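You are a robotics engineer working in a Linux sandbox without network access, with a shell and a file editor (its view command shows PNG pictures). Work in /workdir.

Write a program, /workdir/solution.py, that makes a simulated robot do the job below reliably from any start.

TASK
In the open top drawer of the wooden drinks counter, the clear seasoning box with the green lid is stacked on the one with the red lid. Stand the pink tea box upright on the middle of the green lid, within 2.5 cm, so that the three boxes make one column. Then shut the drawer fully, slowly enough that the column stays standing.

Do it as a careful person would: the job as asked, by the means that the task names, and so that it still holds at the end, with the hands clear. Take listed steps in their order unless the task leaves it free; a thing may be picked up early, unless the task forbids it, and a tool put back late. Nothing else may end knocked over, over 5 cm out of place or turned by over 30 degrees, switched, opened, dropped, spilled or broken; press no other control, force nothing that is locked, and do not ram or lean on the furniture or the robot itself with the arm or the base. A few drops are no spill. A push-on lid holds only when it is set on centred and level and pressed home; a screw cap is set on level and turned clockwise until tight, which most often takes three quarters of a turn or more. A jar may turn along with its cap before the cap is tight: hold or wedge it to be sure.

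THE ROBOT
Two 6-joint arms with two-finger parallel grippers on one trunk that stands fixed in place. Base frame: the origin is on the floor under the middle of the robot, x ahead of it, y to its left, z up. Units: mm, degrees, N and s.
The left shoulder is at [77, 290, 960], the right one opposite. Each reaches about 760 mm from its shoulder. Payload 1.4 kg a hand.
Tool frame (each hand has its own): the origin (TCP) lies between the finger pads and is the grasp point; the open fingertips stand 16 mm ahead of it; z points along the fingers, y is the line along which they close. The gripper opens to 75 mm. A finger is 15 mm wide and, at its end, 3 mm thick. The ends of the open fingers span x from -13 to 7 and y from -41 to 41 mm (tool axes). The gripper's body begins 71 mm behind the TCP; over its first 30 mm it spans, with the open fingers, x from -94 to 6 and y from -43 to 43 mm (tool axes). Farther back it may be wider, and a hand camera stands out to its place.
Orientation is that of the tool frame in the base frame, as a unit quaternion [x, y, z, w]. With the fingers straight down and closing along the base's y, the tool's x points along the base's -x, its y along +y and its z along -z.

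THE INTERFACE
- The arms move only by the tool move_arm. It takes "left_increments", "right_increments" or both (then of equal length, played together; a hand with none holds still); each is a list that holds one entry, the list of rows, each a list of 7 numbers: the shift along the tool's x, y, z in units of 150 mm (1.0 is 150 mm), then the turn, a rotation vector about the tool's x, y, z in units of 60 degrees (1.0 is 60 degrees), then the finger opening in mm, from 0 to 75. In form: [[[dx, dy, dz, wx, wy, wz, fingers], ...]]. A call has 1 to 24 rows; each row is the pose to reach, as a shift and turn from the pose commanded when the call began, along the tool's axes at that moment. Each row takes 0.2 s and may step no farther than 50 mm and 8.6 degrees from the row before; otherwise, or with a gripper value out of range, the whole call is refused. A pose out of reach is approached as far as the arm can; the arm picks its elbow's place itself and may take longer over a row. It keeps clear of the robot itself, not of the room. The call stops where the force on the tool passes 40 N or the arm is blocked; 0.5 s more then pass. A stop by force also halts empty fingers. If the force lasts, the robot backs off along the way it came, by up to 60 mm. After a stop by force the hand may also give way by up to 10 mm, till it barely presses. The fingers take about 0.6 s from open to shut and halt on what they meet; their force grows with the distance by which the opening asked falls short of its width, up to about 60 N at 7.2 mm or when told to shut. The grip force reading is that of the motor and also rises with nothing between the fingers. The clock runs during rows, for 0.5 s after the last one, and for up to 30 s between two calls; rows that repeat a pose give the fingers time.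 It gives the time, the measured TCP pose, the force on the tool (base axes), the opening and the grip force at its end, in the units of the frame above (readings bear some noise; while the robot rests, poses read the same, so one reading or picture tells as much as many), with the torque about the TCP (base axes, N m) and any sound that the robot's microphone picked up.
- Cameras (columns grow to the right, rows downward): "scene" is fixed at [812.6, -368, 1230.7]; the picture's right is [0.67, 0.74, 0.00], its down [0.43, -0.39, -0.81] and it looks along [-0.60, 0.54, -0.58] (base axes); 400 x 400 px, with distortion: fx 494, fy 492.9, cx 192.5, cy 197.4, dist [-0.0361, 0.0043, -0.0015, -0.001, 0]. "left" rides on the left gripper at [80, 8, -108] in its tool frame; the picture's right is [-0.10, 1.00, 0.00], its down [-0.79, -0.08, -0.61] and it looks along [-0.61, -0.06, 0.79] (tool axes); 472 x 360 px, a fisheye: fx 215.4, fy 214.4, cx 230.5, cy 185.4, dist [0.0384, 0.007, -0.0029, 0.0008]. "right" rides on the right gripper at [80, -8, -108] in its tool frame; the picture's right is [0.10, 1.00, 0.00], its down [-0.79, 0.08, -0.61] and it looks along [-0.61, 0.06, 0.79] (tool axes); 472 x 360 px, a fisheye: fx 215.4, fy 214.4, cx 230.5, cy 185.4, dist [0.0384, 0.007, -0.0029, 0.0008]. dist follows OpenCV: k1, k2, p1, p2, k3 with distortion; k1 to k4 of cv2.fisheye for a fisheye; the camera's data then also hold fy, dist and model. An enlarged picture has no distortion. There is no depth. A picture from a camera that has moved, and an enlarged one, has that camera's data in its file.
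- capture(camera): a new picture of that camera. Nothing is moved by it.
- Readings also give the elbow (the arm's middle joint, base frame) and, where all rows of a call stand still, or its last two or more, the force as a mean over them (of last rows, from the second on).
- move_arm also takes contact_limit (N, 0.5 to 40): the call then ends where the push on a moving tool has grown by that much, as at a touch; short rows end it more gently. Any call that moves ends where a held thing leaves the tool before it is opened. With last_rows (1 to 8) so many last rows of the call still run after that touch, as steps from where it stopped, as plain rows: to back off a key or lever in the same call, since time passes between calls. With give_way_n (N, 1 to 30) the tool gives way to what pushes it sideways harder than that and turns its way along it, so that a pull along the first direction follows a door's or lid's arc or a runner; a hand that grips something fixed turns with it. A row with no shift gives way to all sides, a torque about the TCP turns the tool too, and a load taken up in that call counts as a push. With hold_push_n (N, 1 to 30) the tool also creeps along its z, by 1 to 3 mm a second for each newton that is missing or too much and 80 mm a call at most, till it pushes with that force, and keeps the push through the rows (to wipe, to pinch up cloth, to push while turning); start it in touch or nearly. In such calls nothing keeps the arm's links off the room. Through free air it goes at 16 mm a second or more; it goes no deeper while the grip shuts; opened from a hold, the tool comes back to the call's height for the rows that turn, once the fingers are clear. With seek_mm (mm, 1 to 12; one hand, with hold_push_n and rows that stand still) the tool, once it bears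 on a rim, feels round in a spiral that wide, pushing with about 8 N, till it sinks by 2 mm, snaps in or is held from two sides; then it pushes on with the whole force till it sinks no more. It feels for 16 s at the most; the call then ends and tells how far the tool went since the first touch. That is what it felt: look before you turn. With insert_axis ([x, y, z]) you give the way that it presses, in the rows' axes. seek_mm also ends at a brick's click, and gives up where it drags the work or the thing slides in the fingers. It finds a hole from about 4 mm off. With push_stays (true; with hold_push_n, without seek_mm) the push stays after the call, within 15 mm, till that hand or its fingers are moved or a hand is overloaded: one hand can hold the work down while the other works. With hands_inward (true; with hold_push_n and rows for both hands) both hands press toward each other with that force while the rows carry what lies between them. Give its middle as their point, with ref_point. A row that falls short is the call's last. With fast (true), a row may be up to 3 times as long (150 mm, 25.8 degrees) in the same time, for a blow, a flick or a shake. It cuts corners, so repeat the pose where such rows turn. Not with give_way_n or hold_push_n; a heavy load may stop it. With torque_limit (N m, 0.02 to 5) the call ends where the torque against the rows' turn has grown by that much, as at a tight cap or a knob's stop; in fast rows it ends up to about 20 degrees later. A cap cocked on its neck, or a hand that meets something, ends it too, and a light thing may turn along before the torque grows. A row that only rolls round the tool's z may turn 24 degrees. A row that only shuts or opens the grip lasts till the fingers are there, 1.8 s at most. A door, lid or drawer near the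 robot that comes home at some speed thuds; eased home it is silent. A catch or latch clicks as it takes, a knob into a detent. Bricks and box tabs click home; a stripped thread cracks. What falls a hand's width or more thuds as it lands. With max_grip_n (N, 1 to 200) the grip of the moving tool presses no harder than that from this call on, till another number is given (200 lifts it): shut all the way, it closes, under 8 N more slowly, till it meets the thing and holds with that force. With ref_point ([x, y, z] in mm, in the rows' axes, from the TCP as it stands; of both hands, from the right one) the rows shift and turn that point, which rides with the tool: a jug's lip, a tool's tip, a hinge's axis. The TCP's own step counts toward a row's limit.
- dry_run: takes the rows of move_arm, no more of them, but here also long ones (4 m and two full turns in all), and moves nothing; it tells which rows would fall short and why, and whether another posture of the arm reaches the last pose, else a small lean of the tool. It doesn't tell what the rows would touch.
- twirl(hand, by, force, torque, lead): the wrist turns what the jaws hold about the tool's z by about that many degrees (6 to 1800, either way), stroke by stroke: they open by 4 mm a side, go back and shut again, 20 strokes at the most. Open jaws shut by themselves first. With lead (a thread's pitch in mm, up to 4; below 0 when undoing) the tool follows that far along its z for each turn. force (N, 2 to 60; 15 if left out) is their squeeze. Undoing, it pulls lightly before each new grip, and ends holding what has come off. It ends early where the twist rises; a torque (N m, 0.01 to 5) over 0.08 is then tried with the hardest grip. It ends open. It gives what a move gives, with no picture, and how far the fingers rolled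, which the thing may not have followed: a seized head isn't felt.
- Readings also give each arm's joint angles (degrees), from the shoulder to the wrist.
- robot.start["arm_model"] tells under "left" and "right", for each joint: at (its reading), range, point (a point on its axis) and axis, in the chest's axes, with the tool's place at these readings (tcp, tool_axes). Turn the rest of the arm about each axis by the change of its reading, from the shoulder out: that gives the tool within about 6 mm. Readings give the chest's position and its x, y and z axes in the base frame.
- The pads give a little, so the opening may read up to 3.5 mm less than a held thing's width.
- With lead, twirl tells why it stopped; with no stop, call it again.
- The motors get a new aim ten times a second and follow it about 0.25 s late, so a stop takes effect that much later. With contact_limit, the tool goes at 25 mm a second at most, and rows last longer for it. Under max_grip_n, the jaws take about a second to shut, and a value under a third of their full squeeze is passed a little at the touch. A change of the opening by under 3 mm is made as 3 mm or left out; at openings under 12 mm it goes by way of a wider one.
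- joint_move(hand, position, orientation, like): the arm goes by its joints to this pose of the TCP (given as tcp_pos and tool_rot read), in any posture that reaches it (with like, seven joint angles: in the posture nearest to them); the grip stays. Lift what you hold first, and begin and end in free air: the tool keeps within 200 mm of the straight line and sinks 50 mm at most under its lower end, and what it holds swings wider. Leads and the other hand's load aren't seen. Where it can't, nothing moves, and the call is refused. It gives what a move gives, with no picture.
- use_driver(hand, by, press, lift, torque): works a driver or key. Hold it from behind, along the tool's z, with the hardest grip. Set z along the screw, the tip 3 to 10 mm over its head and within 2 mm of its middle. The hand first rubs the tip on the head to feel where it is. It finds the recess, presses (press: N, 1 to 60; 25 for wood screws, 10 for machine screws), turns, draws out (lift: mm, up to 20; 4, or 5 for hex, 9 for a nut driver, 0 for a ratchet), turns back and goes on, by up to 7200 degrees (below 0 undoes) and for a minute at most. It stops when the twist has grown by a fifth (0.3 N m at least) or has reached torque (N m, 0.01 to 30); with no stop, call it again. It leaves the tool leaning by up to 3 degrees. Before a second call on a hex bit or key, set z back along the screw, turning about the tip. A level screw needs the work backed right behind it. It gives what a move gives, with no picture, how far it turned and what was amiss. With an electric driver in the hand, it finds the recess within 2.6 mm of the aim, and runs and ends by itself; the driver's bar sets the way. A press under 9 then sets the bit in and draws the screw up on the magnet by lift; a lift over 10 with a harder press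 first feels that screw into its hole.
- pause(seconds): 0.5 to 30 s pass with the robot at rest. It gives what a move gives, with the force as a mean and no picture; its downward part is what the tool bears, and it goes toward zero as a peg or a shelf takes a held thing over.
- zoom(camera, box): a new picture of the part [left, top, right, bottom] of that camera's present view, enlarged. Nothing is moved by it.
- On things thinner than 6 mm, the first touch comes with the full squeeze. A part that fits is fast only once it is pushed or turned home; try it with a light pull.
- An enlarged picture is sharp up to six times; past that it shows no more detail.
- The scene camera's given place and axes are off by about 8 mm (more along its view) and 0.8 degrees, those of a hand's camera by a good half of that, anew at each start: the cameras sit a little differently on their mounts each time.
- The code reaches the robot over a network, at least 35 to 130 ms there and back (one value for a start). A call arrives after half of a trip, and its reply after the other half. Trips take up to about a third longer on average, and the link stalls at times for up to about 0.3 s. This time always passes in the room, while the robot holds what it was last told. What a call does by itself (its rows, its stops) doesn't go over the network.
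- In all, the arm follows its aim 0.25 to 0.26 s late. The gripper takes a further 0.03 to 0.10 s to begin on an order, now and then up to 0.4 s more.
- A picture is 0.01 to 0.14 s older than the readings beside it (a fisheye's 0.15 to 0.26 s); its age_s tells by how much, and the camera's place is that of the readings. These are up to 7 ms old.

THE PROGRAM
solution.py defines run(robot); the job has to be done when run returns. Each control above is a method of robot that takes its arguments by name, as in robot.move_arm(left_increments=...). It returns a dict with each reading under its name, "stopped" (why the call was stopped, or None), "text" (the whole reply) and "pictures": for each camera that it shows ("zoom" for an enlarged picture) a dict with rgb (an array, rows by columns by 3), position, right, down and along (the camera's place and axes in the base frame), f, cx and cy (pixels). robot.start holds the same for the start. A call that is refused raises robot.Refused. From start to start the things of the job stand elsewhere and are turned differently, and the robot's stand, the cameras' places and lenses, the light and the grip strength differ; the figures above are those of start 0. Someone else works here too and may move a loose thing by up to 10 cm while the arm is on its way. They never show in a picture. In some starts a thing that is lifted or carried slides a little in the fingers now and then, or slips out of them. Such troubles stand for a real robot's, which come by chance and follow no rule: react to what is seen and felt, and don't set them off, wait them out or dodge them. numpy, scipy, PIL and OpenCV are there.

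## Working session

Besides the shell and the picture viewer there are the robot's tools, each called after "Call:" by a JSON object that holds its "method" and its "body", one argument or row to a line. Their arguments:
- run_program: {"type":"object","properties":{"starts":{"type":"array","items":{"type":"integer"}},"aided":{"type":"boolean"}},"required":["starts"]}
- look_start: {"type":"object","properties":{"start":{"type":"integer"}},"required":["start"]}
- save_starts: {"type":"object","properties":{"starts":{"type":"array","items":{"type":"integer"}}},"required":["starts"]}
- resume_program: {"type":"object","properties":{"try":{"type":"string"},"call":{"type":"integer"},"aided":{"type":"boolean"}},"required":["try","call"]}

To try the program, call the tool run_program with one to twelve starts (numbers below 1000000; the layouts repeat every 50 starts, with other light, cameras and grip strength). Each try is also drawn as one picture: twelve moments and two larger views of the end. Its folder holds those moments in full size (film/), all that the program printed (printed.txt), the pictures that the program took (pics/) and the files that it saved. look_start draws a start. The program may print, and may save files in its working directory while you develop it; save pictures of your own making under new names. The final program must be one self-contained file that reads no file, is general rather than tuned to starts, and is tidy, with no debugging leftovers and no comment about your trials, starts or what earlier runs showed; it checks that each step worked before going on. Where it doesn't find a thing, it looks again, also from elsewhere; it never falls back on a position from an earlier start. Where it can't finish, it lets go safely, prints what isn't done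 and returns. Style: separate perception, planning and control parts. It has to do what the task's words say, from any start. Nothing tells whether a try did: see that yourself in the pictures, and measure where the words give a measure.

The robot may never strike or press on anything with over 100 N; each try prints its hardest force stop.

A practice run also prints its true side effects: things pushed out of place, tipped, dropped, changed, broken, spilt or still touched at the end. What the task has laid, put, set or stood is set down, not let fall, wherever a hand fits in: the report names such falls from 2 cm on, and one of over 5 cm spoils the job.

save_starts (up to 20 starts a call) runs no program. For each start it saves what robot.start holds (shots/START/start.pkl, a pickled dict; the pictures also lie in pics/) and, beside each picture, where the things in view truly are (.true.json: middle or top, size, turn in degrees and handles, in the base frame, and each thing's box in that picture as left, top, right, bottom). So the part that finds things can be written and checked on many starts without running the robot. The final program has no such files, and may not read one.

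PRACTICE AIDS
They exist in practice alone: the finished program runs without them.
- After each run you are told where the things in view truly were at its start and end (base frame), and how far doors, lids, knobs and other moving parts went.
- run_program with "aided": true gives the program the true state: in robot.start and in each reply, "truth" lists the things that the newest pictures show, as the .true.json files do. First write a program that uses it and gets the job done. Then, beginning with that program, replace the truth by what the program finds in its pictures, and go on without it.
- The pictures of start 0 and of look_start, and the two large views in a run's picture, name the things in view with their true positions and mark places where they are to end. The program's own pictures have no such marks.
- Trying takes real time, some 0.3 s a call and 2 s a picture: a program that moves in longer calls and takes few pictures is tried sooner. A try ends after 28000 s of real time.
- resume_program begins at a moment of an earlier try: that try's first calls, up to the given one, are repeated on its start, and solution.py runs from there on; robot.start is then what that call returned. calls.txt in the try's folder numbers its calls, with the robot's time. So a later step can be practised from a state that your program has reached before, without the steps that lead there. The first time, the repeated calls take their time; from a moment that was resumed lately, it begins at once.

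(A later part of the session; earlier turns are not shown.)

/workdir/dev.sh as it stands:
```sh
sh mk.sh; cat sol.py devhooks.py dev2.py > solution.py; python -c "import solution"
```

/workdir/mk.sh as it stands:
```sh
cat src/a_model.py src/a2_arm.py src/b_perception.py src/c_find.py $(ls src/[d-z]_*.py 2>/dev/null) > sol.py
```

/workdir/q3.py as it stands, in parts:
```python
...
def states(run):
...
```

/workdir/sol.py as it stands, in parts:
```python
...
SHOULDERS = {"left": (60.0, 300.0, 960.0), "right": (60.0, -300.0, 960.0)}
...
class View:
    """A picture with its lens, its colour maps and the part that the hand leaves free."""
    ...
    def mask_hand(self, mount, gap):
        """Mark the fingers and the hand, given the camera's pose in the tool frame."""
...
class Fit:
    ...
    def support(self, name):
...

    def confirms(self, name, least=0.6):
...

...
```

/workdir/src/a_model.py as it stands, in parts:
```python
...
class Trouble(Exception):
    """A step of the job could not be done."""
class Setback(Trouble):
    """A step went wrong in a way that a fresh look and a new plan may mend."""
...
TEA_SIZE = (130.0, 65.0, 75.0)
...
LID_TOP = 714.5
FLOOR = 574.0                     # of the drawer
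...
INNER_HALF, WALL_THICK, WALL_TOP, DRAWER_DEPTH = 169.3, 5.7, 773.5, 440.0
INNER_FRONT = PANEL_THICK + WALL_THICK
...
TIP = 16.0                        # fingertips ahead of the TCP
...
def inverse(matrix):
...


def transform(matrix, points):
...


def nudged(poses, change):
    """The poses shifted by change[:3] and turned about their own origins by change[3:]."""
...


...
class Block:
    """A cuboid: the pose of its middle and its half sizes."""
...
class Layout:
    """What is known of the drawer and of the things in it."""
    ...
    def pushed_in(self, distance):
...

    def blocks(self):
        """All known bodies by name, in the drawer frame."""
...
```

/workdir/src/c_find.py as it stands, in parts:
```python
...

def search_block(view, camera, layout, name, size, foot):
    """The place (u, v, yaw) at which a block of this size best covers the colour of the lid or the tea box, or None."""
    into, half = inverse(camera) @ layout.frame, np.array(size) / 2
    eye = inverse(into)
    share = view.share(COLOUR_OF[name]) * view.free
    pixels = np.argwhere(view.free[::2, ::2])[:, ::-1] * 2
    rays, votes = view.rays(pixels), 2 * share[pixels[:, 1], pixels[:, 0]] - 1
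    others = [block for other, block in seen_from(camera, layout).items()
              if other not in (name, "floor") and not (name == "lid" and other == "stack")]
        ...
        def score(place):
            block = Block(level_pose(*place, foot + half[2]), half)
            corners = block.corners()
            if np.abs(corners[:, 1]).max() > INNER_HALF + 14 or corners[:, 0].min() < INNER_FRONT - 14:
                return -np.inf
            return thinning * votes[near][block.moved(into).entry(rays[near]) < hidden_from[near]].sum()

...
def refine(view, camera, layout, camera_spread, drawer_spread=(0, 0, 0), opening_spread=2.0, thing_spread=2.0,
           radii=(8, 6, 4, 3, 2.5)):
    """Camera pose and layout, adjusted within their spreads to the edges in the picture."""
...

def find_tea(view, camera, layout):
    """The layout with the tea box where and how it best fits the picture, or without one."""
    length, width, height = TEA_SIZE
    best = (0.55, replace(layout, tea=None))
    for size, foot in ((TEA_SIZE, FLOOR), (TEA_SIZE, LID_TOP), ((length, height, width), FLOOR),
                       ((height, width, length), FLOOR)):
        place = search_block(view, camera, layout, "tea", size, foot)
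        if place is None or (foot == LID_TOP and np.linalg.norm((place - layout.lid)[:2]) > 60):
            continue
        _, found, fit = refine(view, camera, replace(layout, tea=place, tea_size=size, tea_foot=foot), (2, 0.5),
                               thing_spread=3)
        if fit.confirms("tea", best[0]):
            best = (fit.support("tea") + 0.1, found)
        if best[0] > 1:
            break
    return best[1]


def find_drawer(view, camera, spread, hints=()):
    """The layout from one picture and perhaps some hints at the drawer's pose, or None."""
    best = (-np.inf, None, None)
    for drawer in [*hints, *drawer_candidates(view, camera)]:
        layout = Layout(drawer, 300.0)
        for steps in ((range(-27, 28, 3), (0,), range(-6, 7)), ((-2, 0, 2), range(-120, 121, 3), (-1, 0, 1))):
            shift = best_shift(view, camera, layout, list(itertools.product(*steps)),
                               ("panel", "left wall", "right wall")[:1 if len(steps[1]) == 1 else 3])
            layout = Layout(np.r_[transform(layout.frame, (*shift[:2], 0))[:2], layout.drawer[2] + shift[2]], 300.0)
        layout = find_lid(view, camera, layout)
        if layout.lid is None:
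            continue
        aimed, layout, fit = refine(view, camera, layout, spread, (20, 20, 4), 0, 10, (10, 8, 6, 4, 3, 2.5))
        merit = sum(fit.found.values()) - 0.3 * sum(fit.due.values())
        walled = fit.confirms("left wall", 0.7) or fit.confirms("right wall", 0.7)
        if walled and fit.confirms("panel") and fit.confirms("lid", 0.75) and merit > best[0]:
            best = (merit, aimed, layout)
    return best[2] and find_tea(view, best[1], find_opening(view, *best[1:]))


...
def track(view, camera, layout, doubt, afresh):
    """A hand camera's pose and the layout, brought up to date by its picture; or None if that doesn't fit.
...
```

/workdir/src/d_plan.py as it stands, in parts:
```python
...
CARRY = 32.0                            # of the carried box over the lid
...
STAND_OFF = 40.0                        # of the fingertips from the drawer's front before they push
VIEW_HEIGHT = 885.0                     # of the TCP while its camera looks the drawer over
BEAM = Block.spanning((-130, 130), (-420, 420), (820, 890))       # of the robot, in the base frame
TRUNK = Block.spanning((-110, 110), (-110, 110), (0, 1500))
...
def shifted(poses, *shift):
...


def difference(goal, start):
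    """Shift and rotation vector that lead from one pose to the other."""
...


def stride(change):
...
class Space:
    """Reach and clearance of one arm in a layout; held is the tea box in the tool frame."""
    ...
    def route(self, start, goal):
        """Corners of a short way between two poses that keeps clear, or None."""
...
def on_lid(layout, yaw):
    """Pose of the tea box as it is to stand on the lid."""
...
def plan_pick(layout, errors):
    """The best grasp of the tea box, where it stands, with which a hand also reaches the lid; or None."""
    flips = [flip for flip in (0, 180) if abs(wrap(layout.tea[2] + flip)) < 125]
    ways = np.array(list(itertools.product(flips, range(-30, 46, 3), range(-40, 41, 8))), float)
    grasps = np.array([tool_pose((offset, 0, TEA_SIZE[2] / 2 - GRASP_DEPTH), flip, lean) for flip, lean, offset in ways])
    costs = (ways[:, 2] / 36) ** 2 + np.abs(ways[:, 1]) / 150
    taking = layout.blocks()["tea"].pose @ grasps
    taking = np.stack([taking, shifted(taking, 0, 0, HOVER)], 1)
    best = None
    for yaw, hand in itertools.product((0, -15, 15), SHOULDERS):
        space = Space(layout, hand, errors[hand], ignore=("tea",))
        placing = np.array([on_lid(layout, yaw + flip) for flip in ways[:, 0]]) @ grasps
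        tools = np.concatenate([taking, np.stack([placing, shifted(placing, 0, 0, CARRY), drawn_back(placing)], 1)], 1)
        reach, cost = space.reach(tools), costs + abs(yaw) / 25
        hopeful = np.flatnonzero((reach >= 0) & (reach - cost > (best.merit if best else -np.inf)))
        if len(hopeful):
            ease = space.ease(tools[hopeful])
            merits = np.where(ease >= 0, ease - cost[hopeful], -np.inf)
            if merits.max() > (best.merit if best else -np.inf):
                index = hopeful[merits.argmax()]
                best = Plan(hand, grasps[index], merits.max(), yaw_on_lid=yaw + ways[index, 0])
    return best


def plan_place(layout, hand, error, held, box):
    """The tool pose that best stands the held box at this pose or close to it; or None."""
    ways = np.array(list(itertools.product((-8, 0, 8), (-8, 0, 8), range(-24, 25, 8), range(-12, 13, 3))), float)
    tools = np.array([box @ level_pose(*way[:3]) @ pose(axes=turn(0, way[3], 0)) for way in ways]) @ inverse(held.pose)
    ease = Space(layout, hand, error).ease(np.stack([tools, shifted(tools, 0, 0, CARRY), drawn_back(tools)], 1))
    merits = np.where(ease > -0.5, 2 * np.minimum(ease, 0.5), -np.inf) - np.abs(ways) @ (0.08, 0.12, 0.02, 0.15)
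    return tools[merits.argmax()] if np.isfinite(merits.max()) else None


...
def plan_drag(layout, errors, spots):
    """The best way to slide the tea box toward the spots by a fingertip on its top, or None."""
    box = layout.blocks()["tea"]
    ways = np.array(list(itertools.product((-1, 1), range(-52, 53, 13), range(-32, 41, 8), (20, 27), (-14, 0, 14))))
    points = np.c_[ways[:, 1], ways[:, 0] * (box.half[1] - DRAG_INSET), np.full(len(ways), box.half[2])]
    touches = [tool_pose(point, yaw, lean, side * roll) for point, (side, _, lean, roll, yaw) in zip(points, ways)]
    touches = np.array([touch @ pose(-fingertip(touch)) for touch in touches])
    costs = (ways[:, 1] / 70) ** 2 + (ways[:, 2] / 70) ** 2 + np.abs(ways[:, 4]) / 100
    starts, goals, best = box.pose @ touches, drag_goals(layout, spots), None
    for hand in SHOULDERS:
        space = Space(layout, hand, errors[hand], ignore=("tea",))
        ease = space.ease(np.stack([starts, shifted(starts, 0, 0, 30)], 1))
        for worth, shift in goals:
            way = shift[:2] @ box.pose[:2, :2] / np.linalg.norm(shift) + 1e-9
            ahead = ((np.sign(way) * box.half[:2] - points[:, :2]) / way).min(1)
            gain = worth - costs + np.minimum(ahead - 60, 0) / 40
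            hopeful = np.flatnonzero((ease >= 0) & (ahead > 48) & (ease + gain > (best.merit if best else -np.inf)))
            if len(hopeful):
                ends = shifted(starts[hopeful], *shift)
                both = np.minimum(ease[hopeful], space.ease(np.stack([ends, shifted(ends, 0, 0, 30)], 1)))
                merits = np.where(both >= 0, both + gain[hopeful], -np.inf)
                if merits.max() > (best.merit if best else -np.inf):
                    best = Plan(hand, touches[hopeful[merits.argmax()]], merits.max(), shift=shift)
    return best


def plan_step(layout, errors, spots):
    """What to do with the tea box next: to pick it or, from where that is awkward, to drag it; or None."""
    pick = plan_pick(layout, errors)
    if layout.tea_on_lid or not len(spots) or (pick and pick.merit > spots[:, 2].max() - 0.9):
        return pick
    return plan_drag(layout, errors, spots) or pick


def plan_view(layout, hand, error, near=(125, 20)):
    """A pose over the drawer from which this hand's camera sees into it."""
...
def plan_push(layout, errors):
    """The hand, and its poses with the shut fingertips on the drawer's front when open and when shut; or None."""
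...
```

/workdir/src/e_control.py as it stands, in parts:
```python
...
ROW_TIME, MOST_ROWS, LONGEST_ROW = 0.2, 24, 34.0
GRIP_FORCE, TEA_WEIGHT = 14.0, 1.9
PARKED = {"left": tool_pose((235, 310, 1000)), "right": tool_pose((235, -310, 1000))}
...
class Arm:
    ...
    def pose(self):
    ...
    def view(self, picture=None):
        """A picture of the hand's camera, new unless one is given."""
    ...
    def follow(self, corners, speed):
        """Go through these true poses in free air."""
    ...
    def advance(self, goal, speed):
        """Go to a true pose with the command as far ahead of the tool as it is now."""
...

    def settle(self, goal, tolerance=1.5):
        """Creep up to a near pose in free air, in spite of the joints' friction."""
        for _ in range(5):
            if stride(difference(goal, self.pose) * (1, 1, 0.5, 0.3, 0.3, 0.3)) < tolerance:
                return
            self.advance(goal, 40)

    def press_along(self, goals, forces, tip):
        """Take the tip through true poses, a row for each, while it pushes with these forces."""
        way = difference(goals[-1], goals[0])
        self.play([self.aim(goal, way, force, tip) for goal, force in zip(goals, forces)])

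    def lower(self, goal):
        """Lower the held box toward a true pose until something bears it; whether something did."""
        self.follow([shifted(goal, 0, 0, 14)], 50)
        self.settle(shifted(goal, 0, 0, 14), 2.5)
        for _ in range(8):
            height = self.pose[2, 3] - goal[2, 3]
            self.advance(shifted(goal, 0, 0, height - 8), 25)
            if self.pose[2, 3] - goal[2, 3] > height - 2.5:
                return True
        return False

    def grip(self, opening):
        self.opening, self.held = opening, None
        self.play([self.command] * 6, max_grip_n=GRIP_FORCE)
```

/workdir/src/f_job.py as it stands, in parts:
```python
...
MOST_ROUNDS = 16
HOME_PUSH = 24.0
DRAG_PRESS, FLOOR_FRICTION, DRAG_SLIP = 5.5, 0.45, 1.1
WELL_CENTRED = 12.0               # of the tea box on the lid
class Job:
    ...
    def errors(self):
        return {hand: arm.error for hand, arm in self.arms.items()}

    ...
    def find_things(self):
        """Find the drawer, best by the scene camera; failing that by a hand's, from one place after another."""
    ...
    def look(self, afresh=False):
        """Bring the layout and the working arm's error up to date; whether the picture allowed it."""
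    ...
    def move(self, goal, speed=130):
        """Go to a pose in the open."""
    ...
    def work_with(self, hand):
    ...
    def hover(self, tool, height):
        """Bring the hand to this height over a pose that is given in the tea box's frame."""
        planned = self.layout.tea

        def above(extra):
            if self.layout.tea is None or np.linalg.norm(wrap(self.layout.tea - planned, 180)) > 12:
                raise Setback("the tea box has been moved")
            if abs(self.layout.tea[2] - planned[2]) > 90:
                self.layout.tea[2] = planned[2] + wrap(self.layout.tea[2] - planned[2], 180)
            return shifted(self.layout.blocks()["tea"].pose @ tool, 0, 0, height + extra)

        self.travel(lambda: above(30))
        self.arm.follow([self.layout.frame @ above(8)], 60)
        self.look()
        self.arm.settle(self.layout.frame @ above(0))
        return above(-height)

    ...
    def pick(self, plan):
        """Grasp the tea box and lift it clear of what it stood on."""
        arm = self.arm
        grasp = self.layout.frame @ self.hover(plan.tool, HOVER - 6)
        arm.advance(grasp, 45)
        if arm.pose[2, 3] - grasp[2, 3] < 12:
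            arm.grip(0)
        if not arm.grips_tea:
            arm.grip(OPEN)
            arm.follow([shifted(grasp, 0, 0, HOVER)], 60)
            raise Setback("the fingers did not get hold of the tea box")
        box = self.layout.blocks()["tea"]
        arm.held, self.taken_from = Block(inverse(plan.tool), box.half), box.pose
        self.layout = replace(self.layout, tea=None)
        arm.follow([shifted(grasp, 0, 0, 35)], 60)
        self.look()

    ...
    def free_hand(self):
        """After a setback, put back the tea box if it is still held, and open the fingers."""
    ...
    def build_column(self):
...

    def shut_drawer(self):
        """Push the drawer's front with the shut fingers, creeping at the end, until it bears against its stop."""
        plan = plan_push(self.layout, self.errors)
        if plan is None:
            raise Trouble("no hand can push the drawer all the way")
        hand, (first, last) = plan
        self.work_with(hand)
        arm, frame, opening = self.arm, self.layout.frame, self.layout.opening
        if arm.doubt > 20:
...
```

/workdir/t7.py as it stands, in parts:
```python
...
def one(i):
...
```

```bash
cd /workdir; python - <<'E'
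p='src/d_plan.py';s=open(p).read()
s=s.replace('''    for yaw, hand in itertools.product((0, -15, 15), SHOULDERS):
''','''    for yaw, (rank, hand) in itertools.product((0, -15, 15), enumerate(errors)):
''')
s=s.replace("costs + abs(yaw) / 25","costs + abs(yaw) / 25 + rank * CHANGE_OF_HANDS")
s=s.replace('''    for hand in SHOULDERS:
        space = Space(layout, hand, errors[hand], ignore=("tea",))
        ease = space.ease(np.stack([starts''','''    for rank, hand in enumerate(errors):
        space = Space(layout, hand, errors[hand], ignore=("tea",))
        ease = space.ease(np.stack([starts''')
s=s.replace("gain = worth - costs + np.minimum(ahead - 60, 0) / 40","gain = worth - costs + np.minimum(ahead - 60, 0) / 40 - rank * CHANGE_OF_HANDS")
s=s.replace('''BEAM = Block''','''CHANGE_OF_HANDS = 0.2                   # merit that the other hand has to gain over the one named first
BEAM = Block''')
s=s.replace('''    pick = plan_pick(layout, errors)
    if layout.tea_on_lid''','''    pick = plan_pick(layout, errors)
    if pick and not can_lift_out(layout, errors[pick.hand], pick):
        pick = None
    if layout.tea_on_lid''')
s=s.replace('''def plan_place(''','''def can_lift_out(layout, error, pick):
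    """Whether the grasped box has a way up between the drawer's front and the worktop."""
    box = layout.blocks()["tea"]
    space = Space(replace(layout, tea=None), pick.hand, error, TEA_SIZE[1], Block(inverse(pick.tool), box.half))
    return space.route(shifted(box.pose @ pick.tool, 0, 0, CARRY),
                       shifted(on_lid(layout, pick.yaw_on_lid) @ pick.tool, 0, 0, CARRY)) is not None


def plan_place(''')
open(p,'w').write(s)

p='src/c_find.py';s=open(p).read()
a=s.index('def find_tea(');b=s.index('def find_drawer(')
s=s[:a]+'''def find_tea(view, camera, layout):
    """The layout with the tea box where and how it best fits the picture, or without one."""
    length, width, height = TEA_SIZE
    best = (0, replace(layout, tea=None))
    for size, foot, likelihood in ((TEA_SIZE, FLOOR, 1), (TEA_SIZE, LID_TOP, 1),
                                   ((length, height, width), FLOOR, 0.85), ((height, width, length), FLOOR, 0.85)):
        place = search_block(view, camera, layout, "tea", size, foot)
        if place is None or (foot == LID_TOP and np.linalg.norm((place - layout.lid)[:2]) > 60):
            continue
        _, found, fit = refine(view, camera, replace(layout, tea=place, tea_size=size, tea_foot=foot), (2, 0.5),
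                               thing_spread=3)
        if fit.confirms("tea", 0.55) and fits_in_drawer(found.blocks()["tea"], 7):
            merit = likelihood * fit.found["tea"] * fit.support("tea")
            best = max(best, (merit, found), key=lambda item: item[0])
    return best[1]


'''+s[b:]
s=s.replace('''            corners = block.corners()
            if np.abs(corners[:, 1]).max() > INNER_HALF + 14 or corners[:, 0].min() < INNER_FRONT - 14:
                return -np.inf
''','''            if not fits_in_drawer(block, 14):
                return -np.inf
''')
s=s.replace('''def search_block(''','''def fits_in_drawer(block, slack):
    corners = block.corners()
    return np.abs(corners[:, 1]).max() < INNER_HALF + slack and corners[:, 0].min() > INNER_FRONT - slack


def search_block(''')
open(p,'w').write(s)

p='src/e_control.py';s=open(p).read()
a=s.index('    def settle(');b=s.index('    def press_along')
s=s[:a]+'''    def line_up(self, goal):
        """Creep down to a near pose till the fingers straddle it; not back up, where friction makes steps unsure."""
        for _ in range(5):
            goal = shifted(goal, 0, 0, min(self.pose[2, 3] - goal[2, 3], 0))
            miss = difference(goal, self.pose)
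            if abs(miss[:3] @ goal[:3, 1]) < 1.5 and stride(miss) < 6:
                return
            self.advance(goal, 40)

'''+s[b:]
a=s.index('    def lower(');b=s.index('    def grip(')
s=s[:a]+'''    def lower(self, goal):
        """Lower the held box toward a true pose until something bears it; whether something did."""
        self.follow([shifted(goal, 0, 0, 16)], 50)
        stalls = 0
        for _ in range(10):
            height = self.pose[2, 3] - goal[2, 3]
            self.advance(shifted(goal, 0, 0, height - 7), 25)
            stalls = stalls + 1 if self.pose[2, 3] - goal[2, 3] > height - 2.5 else 0
            if stalls > (height > 7) + (height > 12):
                return True
        return False

'''+s[b:]
s=s.replace("GRIP_FORCE, TEA_WEIGHT = 14.0","GRIP_FORCE, TEA_WEIGHT = 16.0")
open(p,'w').write(s)

p='src/f_job.py';s=open(p).read()
s=s.replace('''        return {hand: arm.error for hand, arm in self.arms.items()}''','''        """The error of each arm's readings, with the working hand first."""
        return {arm.hand: arm.error for arm in (self.arm, *self.arms.values())}''')
s=s.replace("self.arm.settle(self.layout.frame @ above(0))","self.arm.line_up(self.layout.frame @ above(0))")
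s=s.replace('''        arm.advance(grasp, 45)
        if arm.pose''','''        arm.advance(grasp, 45)
        if 4 < arm.pose[2, 3] - grasp[2, 3] < 22:
            arm.advance(grasp, 30)
        if arm.pose''')
a=s.index('    def shut_drawer(')
s=s[:a]+'''    def push_drawer(self):
        """Push the drawer's front with the shut fingers, creeping at the end, until it bears against its stop."""
        plan = plan_push(self.layout, self.errors)
        if plan is None:
            raise Trouble("no hand can push the drawer all the way")
        hand, (first, last) = plan
        self.work_with(hand)
        arm, frame, opening = self.arm, self.layout.frame, self.layout.opening
        if arm.doubt > 20:
            self.move(plan_view(self.layout, hand, arm.error))
            self.look()

        def at(depth):
            part = np.clip(depth / opening, 0, 1)
            return frame @ shifted(nudged(first, part * difference(last, first)), depth - part * opening, 0, 0)

        def depth():
            return transform(inverse(frame) @ arm.pose, (0, 0, TIP))[0]

        arm.grip(0)
        self.move(shifted(first, -STAND_OFF, 0, 0))
        arm.advance(at(-15), 45)
        reached, running_forces = depth(), [0.0]
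        try:
            for _ in range(50):
                step = min(40, opening - 14 - reached) if reached < opening - 20 else CREEP_STEP
                arm.advance(at(reached + step), PUSH_SPEED if step > CREEP_STEP else CREEP_SPEED)
                moved, reached, force = depth() - reached, depth(), -arm.force @ frame[:3, 0]
                print("push", round(depth(), 1), "off", difference(arm.pose, at(depth())), "F", arm.force @ frame[:3, :3])
                if moved > 0.4 * step:
                    running_forces.append(force)
                elif force > np.median(running_forces) + HOME_PUSH:
                    break
        finally:
            self.layout = self.layout.pushed_in(np.clip(reached, 0, opening))
            arm.follow([at(reached - 80)], 80)
        if self.layout.opening > SHUT_WITHIN:
            raise Setback(f"the drawer stopped {self.layout.opening:.0f} mm short of shut")

    def shut_drawer(self):
        for _ in range(3):
            try:
                return self.push_drawer()
            except Setback as setback:
                print(f"Trying again: {setback}.")
        raise Trouble("the drawer could not be pushed home")

    def withdraw(self):
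        """Let go of whatever is held, and take the working hand out of the way."""
        if self.layout is not None:
            self.free_hand()
            self.move(inverse(self.layout.frame) @ PARKED[self.arm.hand], 170)


def run(robot):
    job = Job(robot)
    try:
        job.find_things()
        job.build_column()
        job.shut_drawer()
    except (Trouble, robot.Refused) as trouble:
        print(f"Not done: {trouble}.")
    try:
        job.withdraw()
    except (Trouble, robot.Refused) as trouble:
        print(f"The hand could not be drawn back all the way: {trouble}.")
'''
s=s.replace("HOME_PUSH = 24.0\n","""PUSH_SPEED, CREEP_SPEED, CREEP_STEP = 45.0, 4.0, 4.0
HOME_PUSH = 9.0                   # beyond the force that moves the drawer, at its stop
SHUT_WITHIN = 15.0                # of where the drawer's stop was reckoned to be
""")
open(p,'w').write(s)
E
sh dev.sh; cat t7.py | head -30; cat > q6.py <<'E'
# re-run find_tea on all logged survey looks
import glob,sys
from q3 import *
for d in sorted(glob.glob('runs/01[4-9]*/log.pkl')+glob.glob('runs/0[2-9]*/log.pkl')):
    run=d.split('/')[1]
    if len(sys.argv)>1 and not any(a in run for a in sys.argv[1:]):continue
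    for n,(st,cap,mv) in states(run).items():
        if not st['k'].get('afresh'):continue
        h=st['hand'];view=View(cap['pictures'][h]);view.mask_hand(st['mount'],st['gap'])
        cam=nudged(view.pose@inverse(st['given']),st['error'])@st['mount']
        o=track(view,cam,Layout(**st['layout']),st['doubt'],True)
        t=cap.get('truth');t=t and [x for x in (t['things'] if isinstance(t,dict) else t) if x['name']=='lotus tea box']
        if o is None or o[1].tea is None: print(run,n,'NONE',t and t[0]['centre']);continue
        L=o[1];z=L.tea_foot+L.tea_size[2]/2
        if not t or abs(z-t[0]['centre'][2])>3.6 or L.tea_size!=TEA_SIZE: print(run,n,L.tea,L.tea_size,z,t and t[0]['centre'])
print('done')
E
time python q6.py
```

```text
from dbg import *
import time,sys
from multiprocessing import Pool
def one(i):
    S=start(i);T=truelayout(truth(i));out='%2d '%i
    def d(L):
        if L is None:return 'None'
        return '%s op%.0f lid %s tea %s %s'%(np.r_[transform(inverse(T.frame),(*L.drawer[:2],0))[:2],L.drawer[2]-T.drawer[2]].round(),L.opening,(L.lid-T.lid).round(),None if L.tea is None else (L.tea-T.tea).round(),'' if L.tea_size==TEA_SIZE and L.tea_foot==FLOOR else 'REST!')
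    t0=time.time();v=View(S['pictures']['scene']);out+='scene '+d(find_drawer(v,v.pose,(6,.6)))+' %.0fs'%(time.time()-t0)
    for h in ('right','left'):
        p=S['pictures'][h];tool=toolpose(S,h);m=find_mount(p,tool);v=View(p);v.mask_hand(m,75)
        out+='\n      '+h+' '+d(find_drawer(v,tool@m,(2,1.5)))
    return out
if __name__=='__main__':
    for o in Pool(2).imap(one,[int(a) for a in sys.argv[1:]] or range(30)):print(o)
done
real	0m23.163s
user	0m24.009s
sys	0m0.464s
```

```bash
cd /workdir; sed -i 's|part = np.clip(depth / opening, 0, 1)|part = np.clip(depth / max(opening, 1), 0, 1)|' src/f_job.py; sh dev.sh
```

```text
(no output)
```

Call:
{"method": "run_program", "body": {
  "starts": [7,2,1,5,10,15,18,26],
  "aided": true
}}

```text
start 7: the program ran to its end; ended at 88 s after 48 calls; force stops 0; side effects: none; picture: runs/015_start7/film.png
truly, at the start (base frame, mm): lotus tea box middle [392.0, 192.0, 611.0], turned -135.0 degrees; lid of the sugar box middle [491.0, 39.0, 714.0], turned to -0.0 degrees (shut 0.0, open 110.0); top drawer of the drinks counter middle [479.0, 132.0, 647.0], slid to 300.0 (shut 0.0, open 391.0); sugar box middle [488.0, 35.0, 678.0], turned 135.0 degrees; bowl of soybeans middle [424.0, 467.0, 868.0], turned 135.0 degrees; lid of the salt box middle [491.0, 39.0, 642.0], turned to -0.0 degrees (shut 0.0, open 110.0); salt box middle [488.0, 35.0, 606.0], turned 135.0 degrees; juice jug middle [291.0, 560.0, 898.0], turned -135.0 degrees
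truly, at the end (base frame, mm): lotus tea box middle [493.0, 36.0, 755.0], turned -135.0 degrees; lid of the sugar box middle [491.0, 38.0, 714.0], turned to -0.0 degrees (shut 0.0, open 110.0); top drawer of the drinks counter middle [479.0, 132.0, 647.0], slid to 300.0 (shut 0.0, open 391.0); bowl of soybeans middle [424.0, 467.0, 868.0], turned 135.0 degrees; juice jug middle [291.0, 560.0, 898.0], turned -135.0 degrees
truly, parts that move: lid of the sugar box turns from 0 (shut) to 110 (open) degrees: -0 at the start, -0 to -0 on the way, -0 at the end; top drawer of the drinks counter slides from 0 (shut) to 391 (open) mm: 300 at the start, 300 to 300 on the way, 300 at the end; lid of the salt box turns from 0 (shut) to 110 (open) degrees: -0 at the start, -0 to -0 on the way, -0 at the end; second door of the drinks counter turns from 0 (shut) to 110 (open) degrees: 0 at the start, 0 to 0 on the way, 0 at the end; second drawer of the drinks counter slides from 0 (shut) to 391 (open) mm: 0 at the start, 0 to 0 on the way, 0 at the end
Not done: the tea box was not found in the drawer.

start 2: the program ran to its end; ended at 116 s after 51 calls; force stops 0; side effects: none; picture: runs/015_start2/film.png
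truly, at the start (base frame, mm): lotus tea box middle [358.0, 62.0, 611.0], turned -135.0 degrees; lid of the sugar box middle [526.0, -68.0, 714.0], turned to -0.0 degrees (shut 0.0, open 110.0); top drawer of the drinks counter middle [514.0, 26.0, 647.0], slid to 300.0 (shut 0.0, open 391.0); bowl of soybeans middle [460.0, 361.0, 868.0], turned 135.0 degrees; sugar box middle [523.0, -71.0, 678.0], turned 135.0 degrees; lid of the salt box middle [526.0, -68.0, 642.0], turned to -0.0 degrees (shut 0.0, open 110.0); juice jug middle [326.0, 454.0, 898.0], turned -135.0 degrees; dessert bowl middle [660.0, 307.0, 866.0], turned 135.0 degrees; salt box middle [523.0, -71.0, 606.0], turned 135.0 degrees; dessert bowl middle [756.0, 211.0, 866.0], turned 135.0 degrees; dessert spoon middle [572.0, 163.0, 575.0], turned 135.0 degrees; dessert spoon middle [605.0, 201.0, 575.0], turned 135.0 degrees; takeaway cup middle [792.0, 14.0, 890.0], turned 135.0 degrees; dessert spoon middle [627.0, 45.0, 575.0], turned 135.0 degrees
truly, at the end (base frame, mm): lotus tea box middle [744.0, 147.0, 755.0], turned -135.0 degrees; lid of the sugar box middle [739.0, 145.0, 714.0], turned to -0.0 degrees (shut 0.0, open 110.0); top drawer of the drinks counter middle [726.0, 238.0, 647.0], slid to -0.0 (shut 0.0, open 391.0); juice jug middle [326.0, 454.0, 898.0], turned -135.0 degrees; bowl of soybeans middle [460.0, 361.0, 868.0], turned 135.0 degrees; dessert bowl middle [660.0, 307.0, 866.0], turned 135.0 degrees
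truly, parts that move: lid of the sugar box turns from 0 (shut) to 110 (open) degrees: -0 at the start, -0 to -0 on the way, -0 at the end; top drawer of the drinks counter slides from 0 (shut) to 391 (open) mm: 300 at the start, -0 to 300 on the way, -0 at the end; lid of the salt box turns from 0 (shut) to 110 (open) degrees: -0 at the start, -0 to -0 on the way, -0 at the end; motor switch of the cane press turns from -12 (shut) to 12 (open) degrees: -12 at the start, -12 to -12 on the way, -12 at the end; front roller of the cane press turns from 0 (shut) to 360 (open) degrees: -0 at the start, -0 to -0 on the way, -0 at the end; second door of the drinks counter turns from 0 (shut) to 110 (open) degrees: 0 at the start, 0 to 0 on the way, 0 at the end; second drawer of the drinks counter slides from 0 (shut) to 391 (open) mm: 0 at the start, 0 to 0 on the way, 0 at the end
Trying again: the tea box has been moved.

start 1: the program ran to its end; ended at 216 s after 106 calls; force stops 0; side effects: none; picture: runs/015_start1/film.png
truly, at the start (base frame, mm): lotus tea box middle [442.0, 125.0, 611.0], turned -135.0 degrees; lid of the sugar box middle [526.0, 3.0, 714.0], turned to -0.0 degrees (shut 0.0, open 110.0); top drawer of the drinks counter middle [514.0, 97.0, 647.0], slid to 300.0 (shut 0.0, open 391.0); bowl of soybeans middle [460.0, 431.0, 868.0], turned 135.0 degrees; sugar box middle [523.0, 0.0, 678.0], turned 135.0 degrees; juice jug middle [326.0, 524.0, 898.0], turned -135.0 degrees; dessert bowl middle [670.0, 387.0, 866.0], turned 135.0 degrees; lid of the salt box middle [526.0, 3.0, 642.0], turned to -0.0 degrees (shut 0.0, open 110.0); dessert spoon middle [572.0, 234.0, 575.0], turned 135.0 degrees; dessert bowl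 middle [765.0, 291.0, 866.0], turned 135.0 degrees; salt box middle [523.0, 0.0, 606.0], turned 135.0 degrees; dessert spoon middle [605.0, 272.0, 575.0], turned 135.0 degrees; dessert spoon middle [627.0, 116.0, 575.0], turned 135.0 degrees; takeaway cup middle [792.0, 85.0, 890.0], turned 135.0 degrees; dessert spoon middle [643.0, 305.0, 575.0], turned 135.0 degrees
truly, at the end (base frame, mm): lotus tea box middle [741.0, 215.0, 755.0], turned -135.0 degrees; lid of the sugar box middle [738.0, 215.0, 714.0], turned to -0.0 degrees (shut 0.0, open 110.0); top drawer of the drinks counter middle [726.0, 309.0, 647.0], slid to -0.0 (shut 0.0, open 391.0); juice jug middle [326.0, 524.0, 898.0], turned -135.0 degrees; bowl of soybeans middle [460.0, 431.0, 868.0], turned 135.0 degrees
truly, parts that move: lid of the sugar box turns from 0 (shut) to 110 (open) degrees: -0 at the start, -0 to -0 on the way, -0 at the end; top drawer of the drinks counter slides from 0 (shut) to 391 (open) mm: 300 at the start, -0 to 300 on the way, -0 at the end; lid of the salt box turns from 0 (shut) to 110 (open) degrees: -0 at the start, -0 to -0 on the way, -0 at the end; motor switch of the cane press turns from -12 (shut) to 12 (open) degrees: -12 at the start, -12 to -12 on the way, -12 at the end; second drawer of the drinks counter slides from 0 (shut) to 391 (open) mm: 0 at the start, 0 to 0 on the way, 0 at the end; second door of the drinks counter turns from 0 (shut) to 110 (open) degrees: 0 at the start, 0 to 0 on the way, 0 at the end
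Trying again: stopped in row 9 (right hand): the held thing left the tool; the commanded pose is now the measu
Trying again: the tea box has been moved.
Trying again: stopped in row 9 (right hand): the held thing left the tool; the commanded pose is now the measu

start 5: the program ran to its end; ended at 149 s after 70 calls; force stops 0; side effects: none; picture: runs/015_start5/film.png
truly, at the start (base frame, mm): lotus tea box middle [408.0, -4.0, 611.0], turned -135.0 degrees; lid of the sugar box middle [526.0, -68.0, 714.0], turned to -0.0 degrees (shut 0.0, open 110.0); top drawer of the drinks counter middle [514.0, 26.0, 647.0], slid to 300.0 (shut 0.0, open 391.0); bowl of soybeans middle [460.0, 361.0, 868.0], turned 135.0 degrees; juice jug middle [326.0, 454.0, 898.0], turned -135.0 degrees; sugar box middle [523.0, -71.0, 678.0], turned 135.0 degrees; dessert bowl middle [610.0, 256.0, 866.0], turned 135.0 degrees; lid of the salt box middle [526.0, -68.0, 642.0], turned to -0.0 degrees (shut 0.0, open 110.0); salt box middle [523.0, -71.0, 606.0], turned 135.0 degrees; dessert bowl middle [705.0, 161.0, 866.0], turned 135.0 degrees
truly, at the end (base frame, mm): lotus tea box middle [740.0, 142.0, 755.0], turned -134.0 degrees; lid of the sugar box middle [739.0, 145.0, 714.0], turned to -0.0 degrees (shut 0.0, open 110.0); top drawer of the drinks counter middle [726.0, 238.0, 647.0], slid to -0.0 (shut 0.0, open 391.0); juice jug middle [326.0, 454.0, 898.0], turned -135.0 degrees; bowl of soybeans middle [460.0, 361.0, 868.0], turned 135.0 degrees; dessert bowl middle [610.0, 256.0, 866.0], turned 135.0 degrees
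truly, parts that move: lid of the sugar box turns from 0 (shut) to 110 (open) degrees: -0 at the start, -0 to -0 on the way, -0 at the end; top drawer of the drinks counter slides from 0 (shut) to 391 (open) mm: 300 at the start, -0 to 300 on the way, -0 at the end; lid of the salt box turns from 0 (shut) to 110 (open) degrees: -0 at the start, -0 to -0 on the way, -0 at the end; second door of the drinks counter turns from 0 (shut) to 110 (open) degrees: 0 at the start, 0 to 0 on the way, 0 at the end; motor switch of the cane press turns from -12 (shut) to 12 (open) degrees: -12 at the start, -12 to -12 on the way, -12 at the end; front roller of the cane press turns from 0 (shut) to 360 (open) degrees: -0 at the start, -0 to -0 on the way, -0 at the end
Trying again: the tea box has been moved.

start 10: the program ran to its end; ended at 157 s after 69 calls; force stops 0; side effects: none; picture: runs/015_start10/film.png
truly, at the start (base frame, mm): lotus tea box middle [544.0, 45.0, 611.0], turned -135.0 degrees; lid of the sugar box middle [597.0, -68.0, 714.0], turned to -0.0 degrees (shut 0.0, open 110.0); top drawer of the drinks counter middle [585.0, 26.0, 647.0], slid to 300.0 (shut 0.0, open 391.0); bowl of soybeans middle [530.0, 361.0, 868.0], turned 135.0 degrees; juice jug middle [397.0, 454.0, 898.0], turned -135.0 degrees; sugar box middle [594.0, -71.0, 678.0], turned 135.0 degrees; lid of the salt box middle [597.0, -68.0, 642.0], turned to -0.0 degrees (shut 0.0, open 110.0)
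truly, at the end (base frame, mm): lotus tea box middle [603.0, -63.0, 755.0], turned -134.0 degrees; lid of the sugar box middle [605.0, -60.0, 714.0], turned to -0.0 degrees (shut 0.0, open 110.0); top drawer of the drinks counter middle [591.0, 33.0, 647.0], slid to 290.7 (shut 0.0, open 391.0); juice jug middle [397.0, 454.0, 898.0], turned -135.0 degrees; motor switch of the cane press middle [331.0, 575.0, 1090.0], turned to -12.0 degrees (shut -12.0, open 12.0); bowl of soybeans middle [530.0, 361.0, 868.0], turned 135.0 degrees; front roller of the cane press middle [287.0, 726.0, 1080.0], turned to -0.0 degrees (shut 0.0, open 360.0)
truly, parts that move: lid of the sugar box turns from 0 (shut) to 110 (open) degrees: -0 at the start, -0 to -0 on the way, -0 at the end; top drawer of the drinks counter slides from 0 (shut) to 391 (open) mm: 300 at the start, 290.7 to 300 on the way, 290.7 at the end; lid of the salt box turns from 0 (shut) to 110 (open) degrees: -0 at the start, -0 to -0 on the way, -0 at the end; motor switch of the cane press turns from -12 (shut) to 12 (open) degrees: -12 at the start, -12 to -12 on the way, -12 at the end; front roller of the cane press turns from 0 (shut) to 360 (open) degrees: -0 at the start, -0 to -0 on the way, -0 at the end; second drawer of the drinks counter slides from 0 (shut) to 391 (open) mm: 0 at the start, 0 to 0 on the way, 0 at the end; second door of the drinks counter turns from 0 (shut) to 110 (open) degrees: 0 at the start, 0 to 0 on the way, 0 at the end
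Trying again: the drawer stopped 284 mm short of shut.
Trying again: the drawer stopped 284 mm short of shut.
Trying again: the drawer stopped 284 mm short of shut.
Not done: the drawer could not be pushed home.

start 15: the program ran to its end; ended at 182 s after 80 calls; force stops 1, the hardest at 40 N; side effects: none; picture: runs/015_start15/film.png
truly, at the start (base frame, mm): lotus tea box middle [439.0, 192.0, 611.0], turned -135.0 degrees; lid of the sugar box middle [491.0, 39.0, 714.0], turned to -0.0 degrees (shut 0.0, open 110.0); top drawer of the drinks counter middle [479.0, 132.0, 647.0], slid to 300.0 (shut 0.0, open 391.0); bowl of soybeans middle [424.0, 467.0, 868.0], turned 135.0 degrees; sugar box middle [488.0, 35.0, 678.0], turned 135.0 degrees; lid of the salt box middle [491.0, 39.0, 642.0], turned to -0.0 degrees (shut 0.0, open 110.0); juice jug middle [291.0, 560.0, 898.0], turned -135.0 degrees; salt box middle [488.0, 35.0, 606.0], turned 135.0 degrees; dessert bowl middle [670.0, 457.0, 866.0], turned 135.0 degrees; dessert spoon middle [537.0, 269.0, 575.0], turned 135.0 degrees; takeaway cup middle [757.0, 120.0, 890.0], turned 135.0 degrees
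truly, at the end (base frame, mm): lotus tea box middle [704.0, 248.0, 755.0], turned -135.0 degrees; lid of the sugar box middle [703.0, 251.0, 714.0], turned to -0.0 degrees (shut 0.0, open 110.0); top drawer of the drinks counter middle [691.0, 344.0, 647.0], slid to -0.0 (shut 0.0, open 391.0); bowl of soybeans middle [424.0, 467.0, 868.0], turned 135.0 degrees; juice jug middle [291.0, 560.0, 898.0], turned -135.0 degrees
truly, parts that move: lid of the sugar box turns from 0 (shut) to 110 (open) degrees: -0 at the start, -0 to -0 on the way, -0 at the end; top drawer of the drinks counter slides from 0 (shut) to 391 (open) mm: 300 at the start, -0 to 300 on the way, -0 at the end; lid of the salt box turns from 0 (shut) to 110 (open) degrees: -0 at the start, -0 to -0 on the way, -0 at the end; second drawer of the drinks counter slides from 0 (shut) to 391 (open) mm: 0 at the start, 0 to 0 on the way, 0 at the end; second door of the drinks counter turns from 0 (shut) to 110 (open) degrees: 0 at the start, 0 to 0 on the way, 0 at the end; motor switch of the cane press turns from -12 (shut) to 12 (open) degrees: -12 at the start, -12 to -12 on the way, -12 at the end
Trying again: stopped in row 7 (left hand): the held thing left the tool; the commanded pose is now the measur
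Trying again: stopped in row 8 (right hand): the force on the tool passed its limit at 40 N (the readings are

start 18: the program ran to its end; ended at 360 s after 202 calls; force stops 1, the hardest at 40 N; side effects: none; picture: runs/015_start18/film.png
truly, at the start (base frame, mm): lotus tea box middle [549.0, 21.0, 611.0], turned -135.0 degrees; lid of the sugar box middle [597.0, -68.0, 714.0], turned to -0.0 degrees (shut 0.0, open 110.0); top drawer of the drinks counter middle [585.0, 26.0, 647.0], slid to 300.0 (shut 0.0, open 391.0); bowl of soybeans middle [530.0, 361.0, 868.0], turned 135.0 degrees; dessert bowl middle [627.0, 250.0, 866.0], turned 135.0 degrees; sugar box middle [594.0, -71.0, 678.0], turned 135.0 degrees; juice jug middle [397.0, 454.0, 898.0], turned -135.0 degrees; lid of the salt box middle [597.0, -68.0, 642.0], turned to -0.0 degrees (shut 0.0, open 110.0); salt box middle [594.0, -71.0, 606.0], turned 135.0 degrees; dessert bowl middle [723.0, 154.0, 866.0], turned 135.0 degrees
truly, at the end (base frame, mm): lotus tea box middle [815.0, 144.0, 755.0], turned -135.0 degrees; lid of the sugar box middle [809.0, 145.0, 714.0], turned to -0.0 degrees (shut 0.0, open 110.0); top drawer of the drinks counter middle [797.0, 238.0, 647.0], slid to -0.0 (shut 0.0, open 391.0); juice jug middle [397.0, 454.0, 898.0], turned -135.0 degrees; bowl of soybeans middle [530.0, 361.0, 868.0], turned 135.0 degrees; dessert bowl middle [627.0, 250.0, 866.0], turned 135.0 degrees
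truly, parts that move: lid of the sugar box turns from 0 (shut) to 110 (open) degrees: -0 at the start, -0 to -0 on the way, -0 at the end; top drawer of the drinks counter slides from 0 (shut) to 391 (open) mm: 300 at the start, -0 to 300.8 on the way, -0 at the end; lid of the salt box turns from 0 (shut) to 110 (open) degrees: -0 at the start, -0 to -0 on the way, -0 at the end; second drawer of the drinks counter slides from 0 (shut) to 391 (open) mm: 0 at the start, 0 to 0 on the way, 0 at the end; motor switch of the cane press turns from -12 (shut) to 12 (open) degrees: -12 at the start, -12 to -12 on the way, -12 at the end; front roller of the cane press turns from 0 (shut) to 360 (open) degrees: -0 at the start, -0 to -0 on the way, -0 at the end
Trying again: the place for the tea box is out of reach with this grasp.
Trying again: the hand did not get to its place.
Trying again: stopped in row 7 (right hand): the force on the tool passed its limit at 40 N (the readings are

start 26: the program ran to its end; ended at 219 s after 108 calls; force stops 1, the hardest at 40 N; side effects: none; picture: runs/015_start26/film.png
truly, at the start (base frame, mm): lotus tea box middle [470.0, 39.0, 611.0], turned -135.0 degrees; lid of the sugar box middle [562.0, -32.0, 714.0], turned to -0.0 degrees (shut 0.0, open 110.0); top drawer of the drinks counter middle [550.0, 62.0, 647.0], slid to 300.0 (shut 0.0, open 391.0); sugar box middle [559.0, -35.0, 678.0], turned 135.0 degrees; bowl of soybeans middle [495.0, 396.0, 868.0], turned 135.0 degrees; lid of the salt box middle [562.0, -32.0, 642.0], turned to -0.0 degrees (shut 0.0, open 110.0); salt box middle [559.0, -35.0, 606.0], turned 135.0 degrees; juice jug middle [362.0, 489.0, 898.0], turned -135.0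 degrees
truly, at the end (base frame, mm): lotus tea box middle [778.0, 180.0, 755.0], turned -134.0 degrees; lid of the sugar box middle [775.0, 181.0, 714.0], turned to -0.0 degrees (shut 0.0, open 110.0); top drawer of the drinks counter middle [762.0, 274.0, 647.0], slid to -0.0 (shut 0.0, open 391.0); juice jug middle [362.0, 489.0, 898.0], turned -135.0 degrees; bowl of soybeans middle [495.0, 396.0, 868.0], turned 135.0 degrees
truly, parts that move: lid of the sugar box turns from 0 (shut) to 110 (open) degrees: -0 at the start, -0 to -0 on the way, -0 at the end; top drawer of the drinks counter slides from 0 (shut) to 391 (open) mm: 300 at the start, -0 to 300 on the way, -0 at the end; lid of the salt box turns from 0 (shut) to 110 (open) degrees: -0 at the start, -0 to -0 on the way, -0 at the end; second door of the drinks counter turns from 0 (shut) to 110 (open) degrees: 0 at the start, 0 to 0 on the way, 0 at the end; second drawer of the drinks counter slides from 0 (shut) to 391 (open) mm: 0 at the start, 0 to 0 on the way, 0 at the end; motor switch of the cane press turns from -12 (shut) to 12 (open) degrees: -12 at the start, -12 to -12 on the way, -12 at the end
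Trying again: the tea box has been moved.
Trying again: stopped in row 7 (right hand): the force on the tool passed its limit at 40 N (the readings are
```

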